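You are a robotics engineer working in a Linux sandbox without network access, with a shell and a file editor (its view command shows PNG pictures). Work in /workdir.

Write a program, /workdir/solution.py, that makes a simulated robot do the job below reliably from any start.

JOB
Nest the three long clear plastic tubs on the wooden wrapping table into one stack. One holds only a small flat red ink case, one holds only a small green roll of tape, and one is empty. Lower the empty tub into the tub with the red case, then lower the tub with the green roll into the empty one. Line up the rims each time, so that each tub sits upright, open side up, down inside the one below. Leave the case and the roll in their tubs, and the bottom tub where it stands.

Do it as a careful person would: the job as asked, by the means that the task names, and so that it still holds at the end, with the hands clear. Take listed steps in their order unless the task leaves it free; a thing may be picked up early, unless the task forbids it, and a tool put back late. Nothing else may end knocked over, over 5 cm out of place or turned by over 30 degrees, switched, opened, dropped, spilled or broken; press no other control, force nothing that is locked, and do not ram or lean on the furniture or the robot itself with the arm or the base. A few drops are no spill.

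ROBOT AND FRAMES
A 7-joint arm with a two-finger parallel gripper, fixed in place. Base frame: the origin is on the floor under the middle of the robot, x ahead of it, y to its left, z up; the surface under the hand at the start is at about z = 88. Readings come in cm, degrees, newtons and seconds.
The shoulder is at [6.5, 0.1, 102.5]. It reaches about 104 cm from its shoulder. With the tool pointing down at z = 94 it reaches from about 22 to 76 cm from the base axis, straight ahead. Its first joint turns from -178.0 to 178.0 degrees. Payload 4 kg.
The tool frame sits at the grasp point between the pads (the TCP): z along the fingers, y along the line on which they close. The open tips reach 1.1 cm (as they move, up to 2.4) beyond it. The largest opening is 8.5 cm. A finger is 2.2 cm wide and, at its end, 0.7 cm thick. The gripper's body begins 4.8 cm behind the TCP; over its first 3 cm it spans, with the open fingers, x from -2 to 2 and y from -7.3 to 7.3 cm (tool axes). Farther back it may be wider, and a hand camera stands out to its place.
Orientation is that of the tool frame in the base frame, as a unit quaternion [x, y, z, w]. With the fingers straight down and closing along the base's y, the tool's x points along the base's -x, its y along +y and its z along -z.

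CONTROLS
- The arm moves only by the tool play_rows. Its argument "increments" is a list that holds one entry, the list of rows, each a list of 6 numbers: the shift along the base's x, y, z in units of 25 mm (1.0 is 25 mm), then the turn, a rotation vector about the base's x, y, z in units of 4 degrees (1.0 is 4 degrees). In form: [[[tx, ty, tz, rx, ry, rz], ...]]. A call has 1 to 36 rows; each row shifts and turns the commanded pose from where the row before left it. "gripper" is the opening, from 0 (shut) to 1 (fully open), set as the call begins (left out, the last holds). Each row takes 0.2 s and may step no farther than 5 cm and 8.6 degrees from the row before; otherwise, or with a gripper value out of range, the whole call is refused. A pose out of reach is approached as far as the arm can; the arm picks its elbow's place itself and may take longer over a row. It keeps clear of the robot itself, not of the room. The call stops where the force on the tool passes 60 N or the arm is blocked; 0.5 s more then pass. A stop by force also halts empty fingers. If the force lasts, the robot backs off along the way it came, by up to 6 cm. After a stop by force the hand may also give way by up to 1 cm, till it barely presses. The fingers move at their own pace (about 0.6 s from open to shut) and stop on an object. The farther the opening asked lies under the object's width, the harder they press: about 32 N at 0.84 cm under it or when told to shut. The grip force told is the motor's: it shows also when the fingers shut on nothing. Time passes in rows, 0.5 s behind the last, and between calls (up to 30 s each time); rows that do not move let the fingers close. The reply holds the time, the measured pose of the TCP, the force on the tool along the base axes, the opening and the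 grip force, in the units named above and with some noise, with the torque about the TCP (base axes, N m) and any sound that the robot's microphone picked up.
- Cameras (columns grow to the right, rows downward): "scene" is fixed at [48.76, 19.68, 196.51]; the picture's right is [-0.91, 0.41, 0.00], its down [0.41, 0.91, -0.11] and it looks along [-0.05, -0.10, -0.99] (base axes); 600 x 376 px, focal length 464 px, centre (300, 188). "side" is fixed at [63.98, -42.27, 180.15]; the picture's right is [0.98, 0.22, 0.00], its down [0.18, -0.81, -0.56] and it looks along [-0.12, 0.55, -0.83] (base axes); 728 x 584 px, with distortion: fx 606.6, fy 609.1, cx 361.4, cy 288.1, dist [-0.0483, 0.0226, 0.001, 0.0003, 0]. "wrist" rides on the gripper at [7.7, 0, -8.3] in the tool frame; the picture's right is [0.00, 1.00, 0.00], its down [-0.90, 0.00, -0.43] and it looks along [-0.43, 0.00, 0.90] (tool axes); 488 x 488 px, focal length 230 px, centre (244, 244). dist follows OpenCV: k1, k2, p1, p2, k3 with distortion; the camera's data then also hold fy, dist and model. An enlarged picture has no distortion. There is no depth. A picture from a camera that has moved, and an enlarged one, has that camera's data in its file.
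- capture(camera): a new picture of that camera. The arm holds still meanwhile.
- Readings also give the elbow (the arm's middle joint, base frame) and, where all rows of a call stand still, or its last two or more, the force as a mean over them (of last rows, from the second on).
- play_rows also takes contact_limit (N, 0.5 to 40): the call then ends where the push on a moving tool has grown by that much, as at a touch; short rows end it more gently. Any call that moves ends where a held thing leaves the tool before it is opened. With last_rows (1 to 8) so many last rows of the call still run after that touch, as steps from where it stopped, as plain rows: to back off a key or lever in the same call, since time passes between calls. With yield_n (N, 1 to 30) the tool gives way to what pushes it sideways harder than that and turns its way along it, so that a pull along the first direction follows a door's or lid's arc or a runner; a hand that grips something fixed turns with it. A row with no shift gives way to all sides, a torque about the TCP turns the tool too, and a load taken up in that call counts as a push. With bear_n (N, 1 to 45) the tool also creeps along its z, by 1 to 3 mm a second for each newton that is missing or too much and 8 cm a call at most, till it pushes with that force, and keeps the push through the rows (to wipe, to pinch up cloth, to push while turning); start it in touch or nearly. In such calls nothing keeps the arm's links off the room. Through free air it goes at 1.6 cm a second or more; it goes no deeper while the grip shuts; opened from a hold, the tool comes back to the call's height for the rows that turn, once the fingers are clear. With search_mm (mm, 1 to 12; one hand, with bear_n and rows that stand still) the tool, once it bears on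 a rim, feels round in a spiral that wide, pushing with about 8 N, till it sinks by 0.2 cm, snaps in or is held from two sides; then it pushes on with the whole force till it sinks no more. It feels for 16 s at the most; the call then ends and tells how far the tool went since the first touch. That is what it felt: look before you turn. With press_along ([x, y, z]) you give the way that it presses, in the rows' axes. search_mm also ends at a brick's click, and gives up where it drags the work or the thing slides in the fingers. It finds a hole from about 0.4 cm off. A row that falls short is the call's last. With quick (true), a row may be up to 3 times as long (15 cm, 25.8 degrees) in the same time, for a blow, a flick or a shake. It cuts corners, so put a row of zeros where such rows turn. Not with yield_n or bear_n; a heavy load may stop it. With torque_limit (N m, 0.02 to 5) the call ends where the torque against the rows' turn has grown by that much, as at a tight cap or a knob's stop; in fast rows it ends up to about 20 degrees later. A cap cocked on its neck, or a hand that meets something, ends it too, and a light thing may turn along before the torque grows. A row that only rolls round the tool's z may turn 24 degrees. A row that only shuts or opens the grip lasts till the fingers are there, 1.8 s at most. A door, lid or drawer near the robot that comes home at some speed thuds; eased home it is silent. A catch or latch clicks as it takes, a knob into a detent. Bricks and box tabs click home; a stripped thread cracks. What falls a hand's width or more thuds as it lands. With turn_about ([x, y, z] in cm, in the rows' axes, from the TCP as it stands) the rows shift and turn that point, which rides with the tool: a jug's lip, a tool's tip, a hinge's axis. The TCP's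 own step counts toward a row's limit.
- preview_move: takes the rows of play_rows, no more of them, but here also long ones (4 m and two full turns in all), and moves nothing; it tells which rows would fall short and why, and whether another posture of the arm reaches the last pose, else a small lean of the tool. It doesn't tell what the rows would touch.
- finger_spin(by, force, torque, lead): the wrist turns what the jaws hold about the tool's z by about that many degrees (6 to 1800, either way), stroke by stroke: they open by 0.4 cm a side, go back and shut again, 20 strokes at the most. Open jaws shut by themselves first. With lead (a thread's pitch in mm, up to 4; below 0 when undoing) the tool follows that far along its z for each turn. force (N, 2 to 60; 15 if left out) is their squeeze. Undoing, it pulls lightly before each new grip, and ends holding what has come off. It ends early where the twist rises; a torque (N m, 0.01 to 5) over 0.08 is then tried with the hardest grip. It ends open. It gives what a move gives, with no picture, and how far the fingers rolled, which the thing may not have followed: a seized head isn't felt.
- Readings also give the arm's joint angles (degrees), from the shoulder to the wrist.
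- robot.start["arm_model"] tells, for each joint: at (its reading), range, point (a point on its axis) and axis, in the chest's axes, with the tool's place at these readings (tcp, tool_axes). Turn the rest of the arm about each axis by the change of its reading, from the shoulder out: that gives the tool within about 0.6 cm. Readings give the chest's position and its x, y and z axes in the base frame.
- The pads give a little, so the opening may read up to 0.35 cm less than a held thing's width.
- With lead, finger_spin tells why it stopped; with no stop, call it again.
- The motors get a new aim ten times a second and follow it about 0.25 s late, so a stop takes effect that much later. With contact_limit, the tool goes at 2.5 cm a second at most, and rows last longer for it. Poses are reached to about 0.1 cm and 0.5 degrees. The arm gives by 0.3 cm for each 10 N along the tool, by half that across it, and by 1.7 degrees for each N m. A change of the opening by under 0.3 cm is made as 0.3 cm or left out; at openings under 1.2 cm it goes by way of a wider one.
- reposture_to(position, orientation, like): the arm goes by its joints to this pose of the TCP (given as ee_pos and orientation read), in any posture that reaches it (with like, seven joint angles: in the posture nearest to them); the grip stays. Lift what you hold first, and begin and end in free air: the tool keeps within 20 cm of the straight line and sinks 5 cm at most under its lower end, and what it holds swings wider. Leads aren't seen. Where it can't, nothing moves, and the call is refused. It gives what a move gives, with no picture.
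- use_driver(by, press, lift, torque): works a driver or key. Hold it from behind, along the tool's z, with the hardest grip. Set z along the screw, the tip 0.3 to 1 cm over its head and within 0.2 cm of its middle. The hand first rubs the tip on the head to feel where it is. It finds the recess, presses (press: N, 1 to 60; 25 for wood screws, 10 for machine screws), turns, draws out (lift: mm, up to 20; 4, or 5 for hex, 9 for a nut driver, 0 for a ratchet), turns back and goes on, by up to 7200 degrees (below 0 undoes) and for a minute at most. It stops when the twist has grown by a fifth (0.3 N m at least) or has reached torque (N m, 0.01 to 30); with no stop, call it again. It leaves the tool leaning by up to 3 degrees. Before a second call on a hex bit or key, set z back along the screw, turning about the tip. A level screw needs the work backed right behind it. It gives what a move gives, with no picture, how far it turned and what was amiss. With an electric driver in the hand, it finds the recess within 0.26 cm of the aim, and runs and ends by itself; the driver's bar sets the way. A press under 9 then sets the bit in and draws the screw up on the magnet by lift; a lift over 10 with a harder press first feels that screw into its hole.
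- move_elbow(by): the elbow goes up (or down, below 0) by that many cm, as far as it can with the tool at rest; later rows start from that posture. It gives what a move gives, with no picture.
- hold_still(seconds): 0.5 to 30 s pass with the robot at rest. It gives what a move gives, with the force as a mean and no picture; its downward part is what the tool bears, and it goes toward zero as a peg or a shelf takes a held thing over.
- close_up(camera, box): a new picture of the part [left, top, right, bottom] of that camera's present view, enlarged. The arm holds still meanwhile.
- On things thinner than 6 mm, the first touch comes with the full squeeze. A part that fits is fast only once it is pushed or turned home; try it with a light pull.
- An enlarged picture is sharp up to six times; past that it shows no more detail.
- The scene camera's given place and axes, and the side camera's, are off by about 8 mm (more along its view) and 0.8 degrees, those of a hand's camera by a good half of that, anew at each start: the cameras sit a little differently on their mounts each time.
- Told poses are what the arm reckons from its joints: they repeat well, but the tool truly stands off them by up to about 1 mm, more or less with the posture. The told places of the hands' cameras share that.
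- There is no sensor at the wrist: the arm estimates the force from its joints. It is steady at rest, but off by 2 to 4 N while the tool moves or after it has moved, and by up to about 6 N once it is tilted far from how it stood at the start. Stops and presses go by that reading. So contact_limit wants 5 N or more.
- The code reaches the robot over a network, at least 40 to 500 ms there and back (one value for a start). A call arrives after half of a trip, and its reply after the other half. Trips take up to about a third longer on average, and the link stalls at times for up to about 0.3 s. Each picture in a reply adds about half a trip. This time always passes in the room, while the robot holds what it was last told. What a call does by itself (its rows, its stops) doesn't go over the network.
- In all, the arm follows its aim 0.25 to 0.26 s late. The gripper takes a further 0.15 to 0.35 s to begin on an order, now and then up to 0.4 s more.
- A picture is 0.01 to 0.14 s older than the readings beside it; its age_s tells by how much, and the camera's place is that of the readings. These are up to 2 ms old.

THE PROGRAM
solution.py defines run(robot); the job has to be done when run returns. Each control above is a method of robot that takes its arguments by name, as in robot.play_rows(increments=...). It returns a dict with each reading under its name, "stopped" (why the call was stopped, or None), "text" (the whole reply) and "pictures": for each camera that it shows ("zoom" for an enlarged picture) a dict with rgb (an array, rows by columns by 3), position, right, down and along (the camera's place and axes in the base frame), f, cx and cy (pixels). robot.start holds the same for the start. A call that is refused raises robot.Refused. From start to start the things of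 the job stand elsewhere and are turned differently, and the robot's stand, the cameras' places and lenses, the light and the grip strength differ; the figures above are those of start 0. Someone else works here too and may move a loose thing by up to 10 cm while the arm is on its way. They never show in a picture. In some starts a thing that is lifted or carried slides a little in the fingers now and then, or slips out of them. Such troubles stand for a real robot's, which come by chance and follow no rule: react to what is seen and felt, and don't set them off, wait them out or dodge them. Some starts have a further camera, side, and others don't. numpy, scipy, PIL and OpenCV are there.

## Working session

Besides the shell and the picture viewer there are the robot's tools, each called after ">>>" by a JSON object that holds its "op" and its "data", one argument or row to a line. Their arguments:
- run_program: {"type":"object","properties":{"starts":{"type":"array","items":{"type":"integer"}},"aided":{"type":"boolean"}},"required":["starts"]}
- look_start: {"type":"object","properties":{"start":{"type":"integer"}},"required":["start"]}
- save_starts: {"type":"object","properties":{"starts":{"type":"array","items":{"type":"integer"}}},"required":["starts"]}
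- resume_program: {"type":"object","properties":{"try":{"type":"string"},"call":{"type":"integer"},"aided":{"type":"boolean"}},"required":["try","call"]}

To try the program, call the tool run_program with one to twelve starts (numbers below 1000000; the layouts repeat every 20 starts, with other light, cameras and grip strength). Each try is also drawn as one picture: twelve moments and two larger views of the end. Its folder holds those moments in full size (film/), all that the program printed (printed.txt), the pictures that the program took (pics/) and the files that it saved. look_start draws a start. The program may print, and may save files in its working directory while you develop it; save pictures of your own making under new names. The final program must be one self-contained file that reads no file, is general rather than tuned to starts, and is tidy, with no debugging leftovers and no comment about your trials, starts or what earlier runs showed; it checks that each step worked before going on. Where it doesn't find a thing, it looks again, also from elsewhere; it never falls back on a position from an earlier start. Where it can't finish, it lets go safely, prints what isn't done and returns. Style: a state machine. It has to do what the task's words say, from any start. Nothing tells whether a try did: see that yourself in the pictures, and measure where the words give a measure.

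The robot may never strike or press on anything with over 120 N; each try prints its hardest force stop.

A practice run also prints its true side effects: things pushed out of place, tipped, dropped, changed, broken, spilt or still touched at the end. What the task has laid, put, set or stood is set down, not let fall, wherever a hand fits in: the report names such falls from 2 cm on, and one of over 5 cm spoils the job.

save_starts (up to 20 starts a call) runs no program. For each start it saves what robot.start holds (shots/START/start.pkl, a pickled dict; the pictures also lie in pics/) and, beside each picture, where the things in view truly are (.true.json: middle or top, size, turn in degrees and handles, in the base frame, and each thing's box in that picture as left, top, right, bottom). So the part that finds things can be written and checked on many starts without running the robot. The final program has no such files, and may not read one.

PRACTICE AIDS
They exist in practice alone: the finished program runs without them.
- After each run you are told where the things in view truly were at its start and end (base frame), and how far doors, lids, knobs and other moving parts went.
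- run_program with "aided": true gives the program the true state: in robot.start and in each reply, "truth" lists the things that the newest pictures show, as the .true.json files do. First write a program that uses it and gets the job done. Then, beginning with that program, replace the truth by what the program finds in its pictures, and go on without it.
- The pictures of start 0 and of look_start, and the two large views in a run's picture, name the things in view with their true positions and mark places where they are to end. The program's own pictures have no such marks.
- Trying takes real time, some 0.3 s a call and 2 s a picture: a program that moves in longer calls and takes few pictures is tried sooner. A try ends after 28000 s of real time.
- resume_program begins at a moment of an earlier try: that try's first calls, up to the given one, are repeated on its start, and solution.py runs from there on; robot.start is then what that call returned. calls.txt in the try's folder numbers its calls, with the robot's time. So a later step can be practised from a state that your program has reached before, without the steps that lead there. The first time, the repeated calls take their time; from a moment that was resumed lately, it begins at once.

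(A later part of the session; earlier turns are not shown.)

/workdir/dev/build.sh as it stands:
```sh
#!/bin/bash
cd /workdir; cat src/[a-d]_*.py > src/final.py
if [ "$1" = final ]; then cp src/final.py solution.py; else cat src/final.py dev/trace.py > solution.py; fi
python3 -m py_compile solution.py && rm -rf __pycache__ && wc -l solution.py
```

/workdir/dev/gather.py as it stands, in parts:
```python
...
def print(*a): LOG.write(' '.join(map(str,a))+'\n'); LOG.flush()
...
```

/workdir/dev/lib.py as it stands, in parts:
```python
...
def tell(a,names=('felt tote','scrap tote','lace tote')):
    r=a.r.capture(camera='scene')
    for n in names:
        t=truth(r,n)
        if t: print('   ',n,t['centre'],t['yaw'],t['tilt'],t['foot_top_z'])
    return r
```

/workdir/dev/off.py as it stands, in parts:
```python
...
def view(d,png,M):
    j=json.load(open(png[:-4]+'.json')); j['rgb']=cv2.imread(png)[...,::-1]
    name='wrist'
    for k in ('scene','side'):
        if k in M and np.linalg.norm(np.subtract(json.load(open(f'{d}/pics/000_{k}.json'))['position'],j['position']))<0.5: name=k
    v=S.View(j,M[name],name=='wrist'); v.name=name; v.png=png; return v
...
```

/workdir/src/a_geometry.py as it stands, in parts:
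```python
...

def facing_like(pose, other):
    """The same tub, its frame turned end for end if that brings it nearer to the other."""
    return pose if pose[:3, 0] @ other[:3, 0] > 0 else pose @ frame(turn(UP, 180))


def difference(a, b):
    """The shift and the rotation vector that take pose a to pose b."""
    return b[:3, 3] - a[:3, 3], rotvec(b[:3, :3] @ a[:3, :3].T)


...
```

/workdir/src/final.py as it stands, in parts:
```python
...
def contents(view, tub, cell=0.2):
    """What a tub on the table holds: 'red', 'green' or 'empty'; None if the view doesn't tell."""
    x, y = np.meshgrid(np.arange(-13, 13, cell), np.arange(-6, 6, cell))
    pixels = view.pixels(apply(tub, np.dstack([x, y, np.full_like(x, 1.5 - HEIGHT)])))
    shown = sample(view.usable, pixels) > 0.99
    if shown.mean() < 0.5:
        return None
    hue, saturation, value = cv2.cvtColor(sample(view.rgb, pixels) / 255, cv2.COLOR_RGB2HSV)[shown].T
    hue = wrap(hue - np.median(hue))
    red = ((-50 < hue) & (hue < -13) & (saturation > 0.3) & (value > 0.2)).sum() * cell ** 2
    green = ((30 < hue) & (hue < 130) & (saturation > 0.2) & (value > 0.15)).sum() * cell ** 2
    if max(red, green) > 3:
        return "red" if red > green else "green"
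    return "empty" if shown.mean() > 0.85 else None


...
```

View /workdir/dev/a.png

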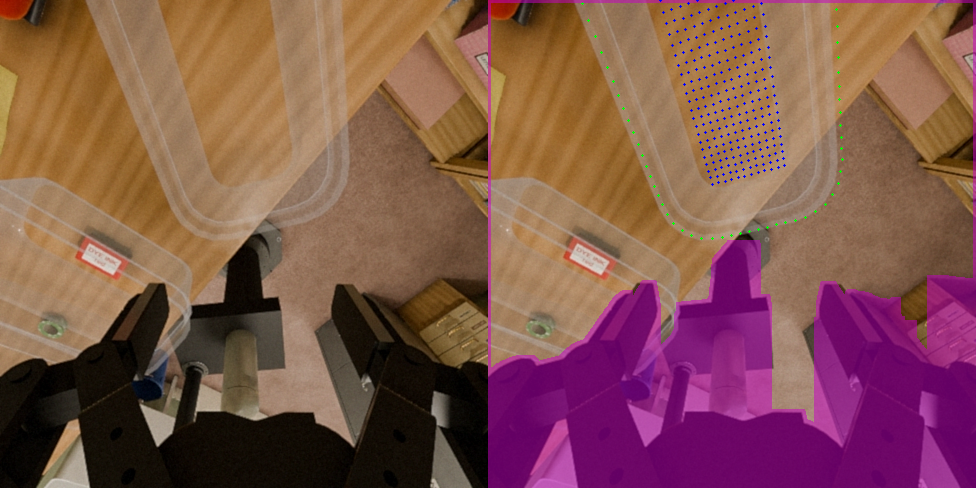

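```bash
cd /workdir && python3 - <<'E'
p='src/b_vision.py'
s=open(p).read()
old='''    return "empty" if shown.mean() > 0.85 else None
'''
assert old in s
s=s.replace(old,'''    return "empty"
''')
old='''    """What a tub on the table holds: 'red', 'green' or 'empty'; None if the view doesn't tell."""'''
assert old in s
s=s.replace(old,'''    """What a tub on the table is seen to hold: 'red', 'green' or 'empty'; None if most of its
    floor is out of view."""''')
open(p,'w').write(s)
E
dev/build.sh && (python3 -m pyflakes src/final.py 2>&1 | head; python3 - <<'E'
import ast,re,collections
s=open('/workdir/src/final.py').read()
t=ast.parse(s)
names=set()
for n in ast.walk(t):
    if isinstance(n,(ast.FunctionDef,ast.ClassDef)): names.add(n.name)
for n in t.body:
    if isinstance(n,ast.Assign):
        for x in ast.walk(n.targets[0]):
            if isinstance(x,ast.Name): names.add(x.id)
    if isinstance(n,(ast.Import,ast.ImportFrom)):
        for a in n.names: names.add(a.asname or a.name)
print('used once:',[n for n in names if len(re.findall(r'\b'+n+r'\b',s))<2])
print('long lines:',collections.Counter(len(l)//10*10 for l in s.split('\n') if len(l)>=100))
print(re.findall(r'open\(|print\(.*|pickle|truth',s))
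E
)
```

```text
1100 solution.py
python3.13: No module named pyflakes
used once: ['facing_like']
long lines: Counter({100: 34, 110: 12})
['print(f"The hand couldn\'t be cleared: {refusal}")', 'print(f"Not nested: the {\' and the \'.join(self.todo)} tub, as {self.trouble}.")', 'print("The three tubs are nested.")']
```

```bash
cd /workdir && python3 - <<'E'
p='src/a_geometry.py'
s=open(p).read()
a=s.index('def facing_like'); b=s.index('def difference')
s=s[:a]+s[b:]
open(p,'w').write(s)
E
dev/build.sh
```

```text
1095 solution.py
```

>>> {"op": "run_program", "data": {
  "starts": [123,112,113,114,115,116,117,118,119,143,121,124],
  "aided": true
}}

```text
start 123: the program ran to its end; ended at 112 s after 107 calls; force stops 0; side effects: none; picture: runs/022_start123/film.png
truly, at the start (base frame, cm): felt tote middle [69.6, -7.4, 94.5], turned -173.0 degrees; scrap tote top [46.7, 18.4, 88.5], turned -135.0 degrees; lace tote middle [32.0, 35.6, 94.5], turned 52.0 degrees; felt tote top [69.6, -7.4, 88.5], turned -173.0 degrees; scrap tote middle [46.7, 18.4, 94.5], turned -135.0 degrees
truly, at the end (base frame, cm): felt tote middle [46.6, 18.2, 99.9], turned -135.0 degrees; scrap tote top [46.6, 18.2, 88.5], turned -135.0 degrees; lace tote middle [46.6, 18.2, 105.4], turned 45.0 degrees; felt tote top [46.6, 18.2, 93.9], turned -135.0 degrees; paper tape roll middle [47.7, 17.2, 100.2], turned 46.0 degrees; scrap tote middle [46.6, 18.2, 94.5], turned -135.0 degrees; ink case middle [46.6, 18.2, 89.4], turned -135.0 degrees; ribbon reel middle [62.1, 42.8, 146.4], turned -50.0 degrees; ribbon reel middle [70.8, 36.7, 147.0], turned -48.0 degrees; washers drawer middle [66.8, 49.2, 123.3], slid to 0.0 (shut 0.0, open 10.5); ribbon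 reel middle [76.0, 29.1, 146.4], turned -44.0 degrees; fuses drawer middle [66.8, 49.2, 118.7], slid to 0.0 (shut 0.0, open 10.5); ribbon reel middle [56.5, 51.6, 145.9], turned -50.0 degrees; screws drawer middle [61.7, 54.3, 123.3], slid to -0.0 (shut 0.0, open 10.5); screw eyes drawer middle [66.8, 49.2, 114.1], slid to 0.0 (shut 0.0, open 10.5); key rings drawer middle [61.7, 54.3, 118.7], slid to 0.0 (shut 0.0, open 10.5)
truly, parts that move: hand vacuum power button slides from 0 (shut) to 2 (open) mm: -0 at the start, -0 to -0 on the way, -0 at the end; screw eyes drawer slides from 0 (shut) to 105 (open) mm: 0 at the start, 0 to 0 on the way, 0 at the end; fuses drawer slides from 0 (shut) to 105 (open) mm: 0 at the start, 0 to 0 on the way, 0 at the end; staples drawer slides from 0 (shut) to 105 (open) mm: 0 at the start, 0 to 0 on the way, 0 at the end; washers drawer slides from 0 (shut) to 105 (open) mm: 0 at the start, 0 to 0 on the way, 0 at the end; spare keys drawer slides from 0 (shut) to 105 (open) mm: 0 at the start, 0 to 0 on the way, 0 at the end; wire drawer slides from 0 (shut) to 105 (open) mm: -0 at the start, -0 to -0 on the way, -0 at the end; ear wires drawer slides from 0 (shut) to 105 (open) mm: 0 at the start, 0 to 0 on the way, 0 at the end
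The three tubs are nested.

start 112: the program ran to its end; ended at 133 s after 135 calls; force stops 0; side effects: none; picture: runs/022_start112/film.png
truly, at the start (base frame, cm): felt tote middle [77.9, 2.5, 94.5], turned -46.0 degrees; scrap tote top [53.0, 19.4, 88.5], turned 53.0 degrees; lace tote middle [34.3, 39.1, 94.5], turned -137.0 degrees; felt tote top [77.9, 2.5, 88.5], turned -46.0 degrees; scrap tote middle [53.0, 19.4, 94.5], turned 53.0 degrees; ink case middle [53.0, 19.4, 89.4], turned 53.0 degrees
truly, at the end (base frame, cm): felt tote middle [52.8, 19.3, 99.9], turned 53.0 degrees; scrap tote top [52.8, 19.3, 88.5], turned 53.0 degrees; lace tote middle [52.9, 19.2, 105.4], turned -127.0 degrees; felt tote top [52.8, 19.3, 93.9], turned 53.0 degrees; paper tape roll middle [52.9, 19.3, 100.2], turned -127.0 degrees; scrap tote middle [52.8, 19.3, 94.5], turned 53.0 degrees; ink case middle [52.8, 19.3, 89.4], turned 53.0 degrees; ribbon reel middle [65.7, 46.4, 146.4], turned -50.0 degrees; ribbon reel middle [79.6, 32.7, 146.4], turned -44.0 degrees; ribbon reel middle [74.3, 40.2, 147.0], turned -48.0 degrees; ribbon reel middle [60.1, 55.2, 145.9], turned -50.0 degrees
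truly, parts that move: hand vacuum power button slides from 0 (shut) to 2 (open) mm: -0 at the start, -0 to -0 on the way, -0 at the end; pom poms drawer slides from 0 (shut) to 105 (open) mm: 0 at the start, 0 to 0 on the way, 0 at the end; staples drawer slides from 0 (shut) to 105 (open) mm: 0 at the start, 0 to 0 on the way, 0 at the end; hearts drawer slides from 0 (shut) to 105 (open) mm: -0 at the start, -0 to -0 on the way, -0 at the end; spare keys drawer slides from 0 (shut) to 105 (open) mm: 0 at the start, 0 to 0 on the way, 0 at the end; googly eyes drawer slides from 0 (shut) to 105 (open) mm: 0 at the start, 0 to 0 on the way, 0 at the end; clips drawer slides from 0 (shut) to 105 (open) mm: 0 at the start, 0 to 0 on the way, 0 at the end; leaves drawer slides from 0 (shut) to 105 (open) mm: 0 at the start, 0 to 0 on the way, 0 at the end
The three tubs are nested.

start 113: the program ran to its end; ended at 140 s after 107 calls; force stops 0; side effects: none; picture: runs/022_start113/film.png
truly, at the start (base frame, cm): felt tote middle [66.2, -7.9, 94.5], turned -8.0 degrees; scrap tote top [46.7, 18.4, 88.5], turned -135.0 degrees; lace tote middle [28.1, 30.8, 94.5], turned 58.0 degrees; felt tote top [66.2, -7.9, 88.5], turned -8.0 degrees
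truly, at the end (base frame, cm): felt tote middle [46.4, 18.4, 99.9], turned 45.0 degrees; scrap tote top [46.4, 18.4, 88.5], turned -135.0 degrees; lace tote middle [46.3, 18.4, 105.4], turned 45.0 degrees; felt tote top [46.4, 18.4, 93.9], turned 45.0 degrees; paper tape roll middle [46.4, 18.4, 100.2], turned 45.0 degrees; scrap tote middle [46.4, 18.4, 94.5], turned -135.0 degrees; ink case middle [46.4, 18.4, 89.4], turned -135.0 degrees; ribbon reel middle [62.1, 42.8, 146.4], turned -50.0 degrees; ribbon reel middle [70.8, 36.7, 147.0], turned -48.0 degrees; washers drawer middle [66.8, 49.2, 123.3], slid to 0.0 (shut 0.0, open 10.5); ribbon reel middle [76.0, 29.1, 146.4], turned -44.0 degrees; fuses drawer middle [66.8, 49.2, 118.7], slid to 0.0 (shut 0.0, open 10.5); ribbon reel middle [56.5, 51.6, 145.9], turned -50.0 degrees; screws drawer middle [61.7, 54.3, 123.3], slid to -0.0 (shut 0.0, open 10.5); screw eyes drawer middle [66.8, 49.2, 114.1], slid to 0.0 (shut 0.0, open 10.5); key rings drawer middle [61.7, 54.3, 118.7], slid to 0.0 (shut 0.0, open 10.5)
truly, parts that move: screw eyes drawer slides from 0 (shut) to 105 (open) mm: 0 at the start, 0 to 0 on the way, 0 at the end; fuses drawer slides from 0 (shut) to 105 (open) mm: 0 at the start, 0 to 0 on the way, 0 at the end; staples drawer slides from 0 (shut) to 105 (open) mm: 0 at the start, 0 to 0 on the way, 0 at the end; washers drawer slides from 0 (shut) to 105 (open) mm: 0 at the start, 0 to 0 on the way, 0 at the end; spare keys drawer slides from 0 (shut) to 105 (open) mm: 0 at the start, 0 to 0 on the way, 0 at the end; knobs drawer slides from 0 (shut) to 105 (open) mm: 0 at the start, 0 to 0 on the way, 0 at the end; key rings drawer slides from 0 (shut) to 105 (open) mm: 0 at the start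, 0 to 0 on the way, 0 at the end; clips drawer slides from 0 (shut) to 105 (open) mm: 0 at the start, 0 to 0 on the way, 0 at the end
The three tubs are nested.

start 114: the program ran to its end; ended at 130 s after 105 calls; force stops 0; side effects: none; picture: runs/022_start114/film.png
truly, at the start (base frame, cm): felt tote middle [63.6, -3.7, 94.5], turned 20.0 degrees; scrap tote top [41.9, 15.8, 88.5], turned 39.0 degrees; lace tote middle [27.8, 37.4, 94.5], turned -135.0 degrees; felt tote top [63.6, -3.7, 88.5], turned 20.0 degrees; scrap tote middle [41.9, 15.8, 94.5], turned 39.0 degrees
truly, at the end (base frame, cm): felt tote middle [41.8, 15.7, 99.9], turned 39.0 degrees; scrap tote top [41.8, 15.7, 88.5], turned 39.0 degrees; lace tote middle [41.7, 15.7, 105.4], turned -141.0 degrees; felt tote top [41.8, 15.7, 93.9], turned 39.0 degrees; paper tape roll middle [41.8, 15.7, 100.2], turned -141.0 degrees; scrap tote middle [41.8, 15.7, 94.5], turned 39.0 degrees; ink case middle [41.8, 15.7, 89.4], turned 39.0 degrees; ribbon reel middle [58.6, 46.4, 146.4], turned -50.0 degrees; ribbon reel middle [72.5, 32.7, 146.4], turned -44.0 degrees; ribbon reel middle [67.3, 40.2, 147.0], turned -48.0 degrees
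truly, parts that move: hand vacuum power button slides from 0 (shut) to 2 (open) mm: -0 at the start, -0 to -0 on the way, -0 at the end; bails drawer slides from 0 (shut) to 105 (open) mm: 0 at the start, 0 to 0 on the way, 0 at the end; crimps drawer slides from 0 (shut) to 105 (open) mm: 0 at the start, 0 to 0 on the way, 0 at the end; hinges drawer slides from 0 (shut) to 105 (open) mm: -0 at the start, -0 to -0 on the way, -0 at the end; felt pads drawer slides from 0 (shut) to 105 (open) mm: 0 at the start, 0 to 0 on the way, 0 at the end; dowels drawer slides from 0 (shut) to 105 (open) mm: 0 at the start, 0 to 0 on the way, 0 at the end; knobs drawer slides from 0 (shut) to 105 (open) mm: 0 at the start, 0 to 0 on the way, 0 at the end; key rings drawer slides from 0 (shut) to 105 (open) mm: 0 at the start, 0 to 0 on the way, 0 at the end
The three tubs are nested.

start 115: the program ran to its end; ended at 143 s after 108 calls; force stops 0; side effects: none; picture: runs/022_start115/film.png
truly, at the start (base frame, cm): felt tote middle [71.3, -5.7, 94.5], turned -150.0 degrees; scrap tote top [46.5, 18.7, 88.5], turned -123.0 degrees; lace tote middle [32.5, 39.6, 94.5], turned -135.0 degrees; felt tote top [71.3, -5.7, 88.5], turned -150.0 degrees; scrap tote middle [46.5, 18.7, 94.5], turned -123.0 degrees; ink case middle [46.5, 18.7, 89.4], turned -123.0 degrees
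truly, at the end (base frame, cm): felt tote middle [46.5, 18.6, 100.0], turned -123.0 degrees; scrap tote top [46.5, 18.6, 88.5], turned -123.0 degrees; lace tote middle [46.5, 18.6, 105.4], turned -123.0 degrees; felt tote top [46.5, 18.6, 93.9], turned -123.0 degrees; paper tape roll middle [46.5, 18.6, 100.2], turned -123.0 degrees; scrap tote middle [46.5, 18.6, 94.5], turned -123.0 degrees; ink case middle [46.5, 18.6, 89.4], turned -123.0 degrees; ribbon reel middle [65.7, 46.4, 146.4], turned -50.0 degrees; fuse packet middle [68.5, 51.0, 118.2], turned 36.0 degrees
truly, parts that move: hand vacuum power button slides from 0 (shut) to 2 (open) mm: -0 at the start, -0 to -0 on the way, -0 at the end; screw eyes drawer slides from 0 (shut) to 105 (open) mm: 0 at the start, 0 to 0 on the way, 0 at the end; fuses drawer slides from 0 (shut) to 105 (open) mm: 0 at the start, 0 to 0 on the way, 0 at the end; staples drawer slides from 0 (shut) to 105 (open) mm: 0 at the start, 0 to 0 on the way, 0 at the end; washers drawer slides from 0 (shut) to 105 (open) mm: 0 at the start, 0 to 0 on the way, 0 at the end; bulbs drawer slides from 0 (shut) to 105 (open) mm: 0 at the start, 0 to 0 on the way, 0 at the end; anchors drawer slides from 0 (shut) to 105 (open) mm: -0 at the start, -0 to -0 on the way, -0 at the end; hinges drawer slides from 0 (shut) to 105 (open) mm: -0 at the start, -0 to -0 on the way, -0 at the end
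The three tubs are nested.

start 116: the program ran to its end; ended at 129 s after 108 calls; force stops 0; side effects: none; picture: runs/022_start116/film.png
truly, at the start (base frame, cm): felt tote middle [74.2, -6.0, 94.5], turned -100.0 degrees; scrap tote top [50.2, 21.9, 88.5], turned -135.0 degrees; lace tote middle [32.5, 39.6, 94.5], turned -135.0 degrees; felt tote top [74.2, -6.0, 88.5], turned -100.0 degrees; paper tape roll middle [32.5, 39.6, 89.3], turned -135.0 degrees; glue stick middle [12.0, 46.0, 92.8], turned 135.0 degrees; scrap tote middle [50.2, 21.9, 94.5], turned -135.0 degrees; ink case middle [50.2, 21.9, 89.4], turned -135.0 degrees
truly, at the end (base frame, cm): felt tote middle [50.2, 21.7, 100.0], turned -135.0 degrees; scrap tote top [50.2, 21.7, 88.5], turned -135.0 degrees; lace tote middle [50.2, 21.8, 105.4], turned -135.0 degrees; felt tote top [50.2, 21.7, 93.9], turned -135.0 degrees; paper tape roll middle [50.2, 21.8, 100.2], turned -135.0 degrees; scrap tote middle [50.2, 21.7, 94.5], turned -135.0 degrees; ink case middle [50.2, 21.7, 89.4], turned -135.0 degrees; ribbon reel middle [65.7, 46.4, 146.4], turned -50.0 degrees; ribbon reel middle [74.3, 40.2, 147.0], turned -48.0 degrees; washers drawer middle [70.3, 52.8, 123.3], slid to 0.0 (shut 0.0, open 10.5); ribbon reel middle [79.6, 32.7, 146.4], turned -44.0 degrees; fuses drawer middle [70.3, 52.8, 118.7], slid to 0.0 (shut 0.0, open 10.5); screws drawer middle [65.2, 57.8, 123.3], slid to -0.0 (shut 0.0, open 10.5); ribbon reel middle [60.1, 55.2, 145.9], turned -50.0 degrees; screw eyes drawer middle [70.3, 52.8, 114.1], slid to 0.0 (shut 0.0, open 10.5); wire packet middle [83.8, 35.7, 113.6], turned 63.0 degrees
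truly, parts that move: felt pads drawer slides from 0 (shut) to 105 (open) mm: 0 at the start, 0 to 0 on the way, 0 at the end; cup hooks drawer slides from 0 (shut) to 105 (open) mm: 0 at the start, 0 to 0 on the way, 0 at the end; anchors drawer slides from 0 (shut) to 105 (open) mm: -0 at the start, -0 to -0 on the way, -0 at the end; picture hooks drawer slides from 0 (shut) to 105 (open) mm: 0 at the start, 0 to 0 on the way, 0 at the end; hinges drawer slides from 0 (shut) to 105 (open) mm: -0 at the start, -0 to -0 on the way, -0 at the end; bulbs drawer slides from 0 (shut) to 105 (open) mm: 0 at the start, 0 to 0 on the way, 0 at the end; key rings drawer slides from 0 (shut) to 105 (open) mm: 0 at the start, 0 to 0 on the way, 0 at the end; screws drawer slides from 0 (shut) to 105 (open) mm: -0 at the start, -0 to -0 on the way, -0 at the end
The three tubs are nested.

start 117: the program ran to its end; ended at 135 s after 109 calls; force stops 0; side effects: none; picture: runs/022_start117/film.png
truly, at the start (base frame, cm): felt tote middle [74.1, -4.7, 94.5], turned 122.0 degrees; scrap tote top [51.2, 15.4, 88.5], turned -128.0 degrees; lace tote middle [36.1, 36.1, 94.5], turned -135.0 degrees; felt tote top [74.1, -4.7, 88.5], turned 122.0 degrees; scrap tote middle [51.2, 15.4, 94.5], turned -128.0 degrees; ink case middle [51.2, 15.4, 89.4], turned -128.0 degrees; paper tape roll middle [36.1, 36.1, 89.3], turned -135.0 degrees
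truly, at the end (base frame, cm): felt tote middle [51.0, 15.3, 99.9], turned -128.0 degrees; scrap tote top [51.0, 15.3, 88.5], turned -128.0 degrees; lace tote middle [51.0, 15.3, 105.4], turned -128.0 degrees; felt tote top [51.0, 15.3, 93.9], turned -128.0 degrees; paper tape roll middle [51.0, 15.3, 100.2], turned -128.0 degrees; scrap tote middle [51.0, 15.3, 94.5], turned -128.0 degrees; ink case middle [51.0, 15.3, 89.4], turned -128.0 degrees; ribbon reel middle [69.2, 42.8, 146.4], turned -50.0 degrees; ribbon reel middle [77.9, 36.7, 147.0], turned -48.0 degrees
truly, parts that move: hand vacuum power button slides from 0 (shut) to 2 (open) mm: -0 at the start, -0 to -0 on the way, -0 at the end; screw eyes drawer slides from 0 (shut) to 105 (open) mm: 0 at the start, 0 to 0 on the way, 0 at the end; fuses drawer slides from 0 (shut) to 105 (open) mm: 0 at the start, 0 to 0 on the way, 0 at the end; staples drawer slides from 0 (shut) to 105 (open) mm: 0 at the start, 0 to 0 on the way, 0 at the end; washers drawer slides from 0 (shut) to 105 (open) mm: 0 at the start, 0 to 0 on the way, 0 at the end; spare keys drawer slides from 0 (shut) to 105 (open) mm: 0 at the start, 0 to 0 on the way, 0 at the end; knobs drawer slides from 0 (shut) to 105 (open) mm: 0 at the start, 0 to 0 on the way, 0 at the end; key rings drawer slides from 0 (shut) to 105 (open) mm: 0 at the start, 0 to 0 on the way, 0 at the end
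The three tubs are nested.

start 118: the program ran to its end; ended at 133 s after 125 calls; force stops 0; side effects: none; picture: runs/022_start118/film.png
truly, at the start (base frame, cm): felt tote middle [70.2, -8.0, 94.5], turned -52.0 degrees; scrap tote top [47.4, 18.6, 88.5], turned 69.0 degrees; lace tote middle [32.5, 39.6, 94.5], turned -135.0 degrees; felt tote top [70.2, -8.0, 88.5], turned -52.0 degrees; paper tape roll middle [32.5, 39.6, 89.3], turned -135.0 degrees; glue stick middle [12.0, 46.0, 92.8], turned 135.0 degrees; scrap tote middle [47.4, 18.6, 94.5], turned 69.0 degrees; ink case middle [47.4, 18.6, 89.4], turned 69.0 degrees; brush glass middle [5.0, 58.7, 92.6], turned 135.0 degrees; art brush middle [19.1, 64.3, 88.5], turned 145.0 degrees; water jug middle [32.5, 69.3, 98.5], turned -65.0 degrees
truly, at the end (base frame, cm): felt tote middle [47.4, 18.6, 99.9], turned 69.0 degrees; scrap tote top [47.4, 18.6, 88.5], turned 69.0 degrees; lace tote middle [47.4, 18.6, 105.4], turned -111.0 degrees; felt tote top [47.4, 18.6, 93.9], turned 69.0 degrees; paper tape roll middle [48.9, 17.5, 100.2], turned -119.0 degrees; scrap tote middle [47.4, 18.6, 94.5], turned 69.0 degrees; ink case middle [47.4, 18.6, 89.4], turned 69.0 degrees
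truly, parts that move: anchors drawer slides from 0 (shut) to 105 (open) mm: -0 at the start, -0 to -0 on the way, -0 at the end; picture hooks drawer slides from 0 (shut) to 105 (open) mm: 0 at the start, 0 to 0 on the way, 0 at the end; felt pads drawer slides from 0 (shut) to 105 (open) mm: 0 at the start, 0 to 0 on the way, 0 at the end; bulbs drawer slides from 0 (shut) to 105 (open) mm: 0 at the start, 0 to 0 on the way, 0 at the end; cup hooks drawer slides from 0 (shut) to 105 (open) mm: 0 at the start, 0 to 0 on the way, 0 at the end; hinges drawer slides from 0 (shut) to 105 (open) mm: -0 at the start, -0 to -0 on the way, -0 at the end; nuts drawer slides from 0 (shut) to 105 (open) mm: 0 at the start, 0 to 0 on the way, 0 at the end; tacks drawer slides from 0 (shut) to 105 (open) mm: 0 at the start, 0 to 0 on the way, 0 at the end
The three tubs are nested.

start 119: the program ran to its end; ended at 120 s after 106 calls; force stops 0; side effects: none; picture: runs/022_start119/film.png
truly, at the start (base frame, cm): felt tote middle [73.5, -5.2, 94.5], turned 2.0 degrees; scrap tote top [51.2, 23.8, 88.5], turned 35.0 degrees; lace tote middle [32.5, 39.6, 94.5], turned -135.0 degrees; felt tote top [73.5, -5.2, 88.5], turned 2.0 degrees
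truly, at the end (base frame, cm): felt tote middle [51.2, 23.7, 99.9], turned 36.0 degrees; scrap tote top [51.2, 23.7, 88.5], turned 36.0 degrees; lace tote middle [51.1, 23.7, 105.4], turned -144.0 degrees; felt tote top [51.2, 23.7, 93.9], turned 36.0 degrees; paper tape roll middle [51.7, 22.1, 100.2], turned -152.0 degrees; scrap tote middle [51.2, 23.7, 94.5], turned 36.0 degrees; ink case middle [51.2, 23.7, 89.4], turned 36.0 degrees; ribbon reel middle [65.7, 46.4, 146.4], turned -50.0 degrees; washers drawer middle [70.3, 52.8, 123.3], slid to 0.0 (shut 0.0, open 10.5); fuses drawer middle [70.3, 52.8, 118.7], slid to 0.0 (shut 0.0, open 10.5); ribbon reel middle [74.3, 40.2, 147.0], turned -48.0 degrees; screws drawer middle [65.2, 57.8, 123.3], slid to -0.0 (shut 0.0, open 10.5); screw eyes drawer middle [70.3, 52.8, 114.1], slid to 0.0 (shut 0.0, open 10.5); ribbon reel middle [79.6, 32.7, 146.4], turned -44.0 degrees; key rings drawer middle [65.2, 57.8, 118.7], slid to 0.0 (shut 0.0, open 10.5); ribbon reel middle [60.1, 55.2, 145.9], turned -50.0 degrees
truly, parts that move: hand vacuum power button slides from 0 (shut) to 2 (open) mm: -0 at the start, -0 to -0 on the way, -0 at the end; hinges drawer slides from 0 (shut) to 105 (open) mm: -0 at the start, -0 to -0 on the way, -0 at the end; felt pads drawer slides from 0 (shut) to 105 (open) mm: 0 at the start, 0 to 0 on the way, 0 at the end; bulbs drawer slides from 0 (shut) to 105 (open) mm: 0 at the start, 0 to 0 on the way, 0 at the end; anchors drawer slides from 0 (shut) to 105 (open) mm: -0 at the start, -0 to -0 on the way, -0 at the end; dowels drawer slides from 0 (shut) to 105 (open) mm: 0 at the start, 0 to 0 on the way, 0 at the end; cup hooks drawer slides from 0 (shut) to 105 (open)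 mm: 0 at the start, 0 to 0 on the way, 0 at the end; corks drawer slides from 0 (shut) to 105 (open) mm: 0 at the start, 0 to 0 on the way, 0 at the end
The three tubs are nested.

start 143: the program ran to its end; ended at 120 s after 105 calls; force stops 0; side effects: none; picture: runs/022_start143/film.png
truly, at the start (base frame, cm): felt tote middle [69.6, -7.4, 94.5], turned -173.0 degrees; scrap tote top [46.7, 18.4, 88.5], turned -135.0 degrees; lace tote middle [32.0, 35.6, 94.5], turned 52.0 degrees; felt tote top [69.6, -7.4, 88.5], turned -173.0 degrees; scrap tote middle [46.7, 18.4, 94.5], turned -135.0 degrees; ink case middle [46.7, 18.4, 89.4], turned -135.0 degrees
truly, at the end (base frame, cm): felt tote middle [46.5, 18.1, 99.9], turned -135.0 degrees; scrap tote top [46.5, 18.2, 88.5], turned -135.0 degrees; lace tote middle [46.4, 18.1, 105.4], turned 45.0 degrees; felt tote top [46.5, 18.2, 93.9], turned -135.0 degrees; paper tape roll middle [46.4, 18.2, 100.2], turned 45.0 degrees; scrap tote middle [46.5, 18.2, 94.5], turned -135.0 degrees; ribbon reel middle [62.1, 42.8, 146.4], turned -50.0 degrees; ink case middle [46.5, 18.2, 89.4], turned -135.0 degrees; ribbon reel middle [70.8, 36.7, 147.0], turned -48.0 degrees; washers drawer middle [66.8, 49.2, 123.3], slid to 0.0 (shut 0.0, open 10.5); ribbon reel middle [76.0, 29.1, 146.4], turned -44.0 degrees; fuses drawer middle [66.8, 49.2, 118.7], slid to 0.0 (shut 0.0, open 10.5); screws drawer middle [61.7, 54.3, 123.3], slid to -0.0 (shut 0.0, open 10.5); screw eyes drawer middle [66.8, 49.2, 114.1], slid to 0.0 (shut 0.0, open 10.5); ribbon reel middle [56.5, 51.6, 145.9], turned -50.0 degrees; wood beads drawer middle [82.0, 33.9, 123.3], slid to 0.0 (shut 0.0, open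 10.5)
truly, parts that move: hand vacuum power button slides from 0 (shut) to 2 (open) mm: -0 at the start, -0 to -0 on the way, -0 at the end; screw eyes drawer slides from 0 (shut) to 105 (open) mm: 0 at the start, 0 to 0 on the way, 0 at the end; fuses drawer slides from 0 (shut) to 105 (open) mm: 0 at the start, 0 to 0 on the way, 0 at the end; staples drawer slides from 0 (shut) to 105 (open) mm: 0 at the start, 0 to 0 on the way, 0 at the end; washers drawer slides from 0 (shut) to 105 (open) mm: 0 at the start, 0 to 0 on the way, 0 at the end; spare keys drawer slides from 0 (shut) to 105 (open) mm: 0 at the start, 0 to 0 on the way, 0 at the end; knobs drawer slides from 0 (shut) to 105 (open) mm: 0 at the start, 0 to 0 on the way, 0 at the end; key rings drawer slides from 0 (shut) to 105 (open) mm: 0 at the start, 0 to 0 on the way, 0 at the end
The three tubs are nested.

start 121: the program ran to its end; ended at 119 s after 106 calls; force stops 0; side effects: none; picture: runs/022_start121/film.png
truly, at the start (base frame, cm): felt tote middle [71.3, -8.4, 94.5], turned -46.0 degrees; scrap tote top [48.2, 20.2, 88.5], turned 42.0 degrees; lace tote middle [32.5, 32.5, 94.5], turned -135.0 degrees; felt tote top [71.3, -8.4, 88.5], turned -46.0 degrees; scrap tote middle [48.2, 20.2, 94.5], turned 42.0 degrees; ink case middle [48.2, 20.2, 89.4], turned 42.0 degrees; paper tape roll middle [32.5, 32.5, 89.3], turned -135.0 degrees
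truly, at the end (base frame, cm): felt tote middle [47.7, 20.2, 99.9], turned 41.0 degrees; scrap tote top [47.7, 20.2, 88.5], turned 41.0 degrees; lace tote middle [47.7, 20.3, 105.4], turned -139.0 degrees; felt tote top [47.7, 20.2, 93.9], turned 41.0 degrees; paper tape roll middle [47.7, 20.3, 100.2], turned -138.0 degrees; scrap tote middle [47.7, 20.2, 94.5], turned 41.0 degrees; ribbon reel middle [65.7, 39.3, 146.4], turned -50.0 degrees; ink case middle [47.7, 20.2, 89.4], turned 41.0 degrees; washers drawer middle [70.3, 45.7, 123.3], slid to 0.0 (shut 0.0, open 10.5); fuses drawer middle [70.3, 45.7, 118.7], slid to 0.0 (shut 0.0, open 10.5); screws drawer middle [65.2, 50.8, 123.3], slid to -0.0 (shut 0.0, open 10.5); ribbon reel middle [60.1, 48.1, 145.9], turned -50.0 degrees; key rings drawer middle [65.2, 50.8, 118.7], slid to 0.0 (shut 0.0, open 10.5); screw eyes drawer middle [70.3, 45.7, 114.1], slid to 0.0 (shut 0.0, open 10.5); ribbon reel middle [51.9, 52.9, 146.4], turned -43.0 degrees; knobs drawer middle [65.2, 50.8, 114.1], slid to 0.0 (shut 0.0, open 10.5)
truly, parts that move: fuses drawer slides from 0 (shut) to 105 (open) mm: 0 at the start, 0 to 0 on the way, 0 at the end; washers drawer slides from 0 (shut) to 105 (open) mm: 0 at the start, 0 to 0 on the way, 0 at the end; screw eyes drawer slides from 0 (shut) to 105 (open) mm: 0 at the start, 0 to 0 on the way, 0 at the end; staples drawer slides from 0 (shut) to 105 (open) mm: 0 at the start, 0 to 0 on the way, 0 at the end; key rings drawer slides from 0 (shut) to 105 (open) mm: 0 at the start, 0 to 0 on the way, 0 at the end; hinges drawer slides from 0 (shut) to 105 (open) mm: -0 at the start, -0 to -0 on the way, -0 at the end; felt pads drawer slides from 0 (shut) to 105 (open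) mm: 0 at the start, 0 to 0 on the way, 0 at the end; bulbs drawer slides from 0 (shut) to 105 (open) mm: 0 at the start, 0 to 0 on the way, 0 at the end
The three tubs are nested.

start 124: the program ran to its end; ended at 120 s after 113 calls; force stops 0; side effects: none; picture: runs/022_start124/film.png
truly, at the start (base frame, cm): felt tote middle [67.9, -2.8, 94.5], turned -135.0 degrees; scrap tote top [49.2, 11.9, 88.5], turned 62.0 degrees; lace tote middle [32.5, 32.5, 94.5], turned -135.0 degrees; felt tote top [67.9, -2.8, 88.5], turned -135.0 degrees; scrap tote middle [49.2, 11.9, 94.5], turned 62.0 degrees; ink case middle [49.2, 11.9, 89.4], turned 62.0 degrees; paper tape roll middle [32.5, 32.5, 89.3], turned -135.0 degrees; spare key packet middle [68.5, 43.9, 104.4], turned 171.0 degrees; screw eyes drawer middle [70.3, 45.7, 114.1], slid to 0.0 (shut 0.0, open 10.5); staples drawer middle [70.3, 45.7, 109.5], slid to 0.0 (shut 0.0, open 10.5); fuses drawer middle [70.3, 45.7, 118.7], slid to 0.0 (shut 0.0, open 10.5); spare keys drawer middle [70.3, 45.7, 104.9], slid to 0.0 (shut 0.0, open 10.5); knobs drawer middle [65.2, 50.8, 114.1], slid to 0.0 (shut 0.0, open 10.5); clips drawer middle [65.2, 50.8, 109.5], slid to 0.0 (shut 0.0, open 10.5); washers drawer middle [70.3, 45.7, 123.3], slid to 0.0 (shut 0.0, open 10.5); key rings drawer middle [65.2, 50.8, 118.7], slid to 0.0 (shut 0.0, open 10.5)
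truly, at the end (base frame, cm): felt tote middle [49.2, 11.9, 100.0], turned -118.0 degrees; scrap tote top [49.2, 11.9, 88.5], turned 62.0 degrees; lace tote middle [49.2, 11.9, 105.4], turned -118.0 degrees; felt tote top [49.2, 11.9, 93.9], turned -118.0 degrees; paper tape roll middle [49.2, 11.9, 100.2], turned -118.0 degrees; scrap tote middle [49.2, 11.9, 94.5], turned 62.0 degrees; ink case middle [49.2, 11.9, 89.4], turned 62.0 degrees; ribbon reel middle [65.7, 39.3, 146.4], turned -50.0 degrees; ribbon reel middle [74.3, 33.1, 147.0], turned -48.0 degrees; ribbon reel middle [79.6, 25.6, 146.4], turned -44.0 degrees; washers drawer middle [70.3, 45.7, 123.3], slid to 0.0 (shut 0.0, open 10.5); fuses drawer middle [70.3, 45.7, 118.7], slid to 0.0 (shut 0.0, open 10.5)
truly, parts that move: screw eyes drawer slides from 0 (shut) to 105 (open) mm: 0 at the start, 0 to 0 on the way, 0 at the end; staples drawer slides from 0 (shut) to 105 (open) mm: 0 at the start, 0 to 0 on the way, 0 at the end; fuses drawer slides from 0 (shut) to 105 (open) mm: 0 at the start, 0 to 0 on the way, 0 at the end; spare keys drawer slides from 0 (shut) to 105 (open) mm: 0 at the start, 0 to 0 on the way, 0 at the end; knobs drawer slides from 0 (shut) to 105 (open) mm: 0 at the start, 0 to 0 on the way, 0 at the end; clips drawer slides from 0 (shut) to 105 (open) mm: 0 at the start, 0 to 0 on the way, 0 at the end; washers drawer slides from 0 (shut) to 105 (open) mm: 0 at the start, 0 to 0 on the way, 0 at the end; key rings drawer slides from 0 (shut) to 105 (open) mm: 0 at the start, 0 to 0 on the way, 0 at the end
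The three tubs are nested.
```

```bash
cd /workdir && python3 dev/summ.py 022 && dev/build.sh final && cmp solution.py src/final.py && md5sum solution.py && tail -25 solution.py && grep -nE "truth|pickle|MISCHIEF|_log|open\(" solution.py
```

```text
022_start112 133s Sv Ca f a g l c A A e s r v f a g l c A A e s r v | -0.3,0.0,0 -0.1,0.1,0 | slide -0.2 -0.2 | dz 5.4 10.9 red moved 0.2 []  
022_start113 140s Sv Ca f a g l c A A e s r v f a g l c A A e s r v | 0.1,-0.1,0 0.1,-0.1,0 | slide -0.1 -0.1 | dz 5.4 10.9 red moved 0.3 []  
022_start114 130s Sv Ca f a g l c A A e s r v f a g l c A A e s r v | -0.1,0.1,0 -0.1,-0.1,0 | slide -0.1 1.0 | dz 5.4 10.9 red moved 0.1 []  
022_start115 143s Sv Ca f a g l c A A e s r v f a g l c A A e s r v | 0.1,-0.0,0 0.2,0.1,0 | slide 0.1 0.7 | dz 5.5 10.9 red moved 0.1 []  
022_start116 129s Sv Ca f a g l c A A e s r v f a g l c A A e s r v | 0.2,0.1,0 0.1,0.1,0 | slide 0.0 0.7 | dz 5.5 10.9 red moved 0.2 []  
022_start117 134s Sv Ca f a g l c A A e s r v f a g l c A A e s r v | 0.2,0.0,1 -0.1,-0.1,0 | slide 0.0 -0.0 | dz 5.4 10.9 red moved 0.2 []  
022_start118 133s Sv Ca f a f a g l c A A e s r v f a g l c A A e s r v | -0.1,-0.0,0 0.1,0.0,0 | slide 0.4 0.1 | dz 5.4 10.9 red moved 0.0 []  
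022_start119 120s Sv Ca f a g l c A A e s r v f a g l c A A e s r v | 0.0,0.0,0 0.0,0.0,0 | slide 0.4 0.2 | dz 5.4 10.9 red moved 0.1 []  
022_start121 119s Sv Ca f a g l c A A e s r v f a g l c A A e s r v | -0.4,0.2,0 -0.2,0.2,0 | slide -0.1 0.0 | dz 5.4 10.9 red moved 0.5 []  
022_start123 112s Sv Ca f a g l c A A e s r v f a g l c A A e s r v | 0.3,-0.0,0 0.0,0.1,0 | slide 1.1 0.4 | dz 5.4 10.9 red moved 0.2 []  
022_start124 120s Sv Ca f a(10,0) g l c A A e s r v f a g l c A A e s r v | 0.1,-0.0,0 -0.0,0.1,0 | slide -0.0 -0.1 | dz 5.5 10.9 red moved 0.0 []  
022_start143 120s Sv Ca f a g l c A A e s r v f a g l c A A e s r v | 0.2,0.1,0 0.3,0.1,0 | slide 0.4 1.7 | dz 5.4 10.9 red moved 0.3 []  
1045 solution.py
83a446dddc8b30a182b661ec52bba27c  solution.py
        return self.fail("the stack wasn't found again")

    def lost(self):
        """The tub has slipped out of the fingers: look for it under the hand."""
        place = upright(*self.held[:2, 3], RIM_Z, yaw_of(self.held))
        self.let_go()
        self.tubs[self.todo[0]], self.astray = place, True
        return self.find_source

    def finish(self):
        """Leave the hand empty and clear, and tell what isn't done."""
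        try:
            if self.grip is not None:
                self.set_down()
            self.arm.move([raised(self.arm.pose, max(0, self.safe_z - self.arm.pose[2, 3]))], gripper=OPEN)
        except self.robot.Refused as refusal:
            print(f"The hand couldn't be cleared: {refusal}")
        if self.todo:
            print(f"Not nested: the {' and the '.join(self.todo)} tub, as {self.trouble}.")
        else:
            print("The three tubs are nested.")


def run(robot):
    Job(robot).run()
```

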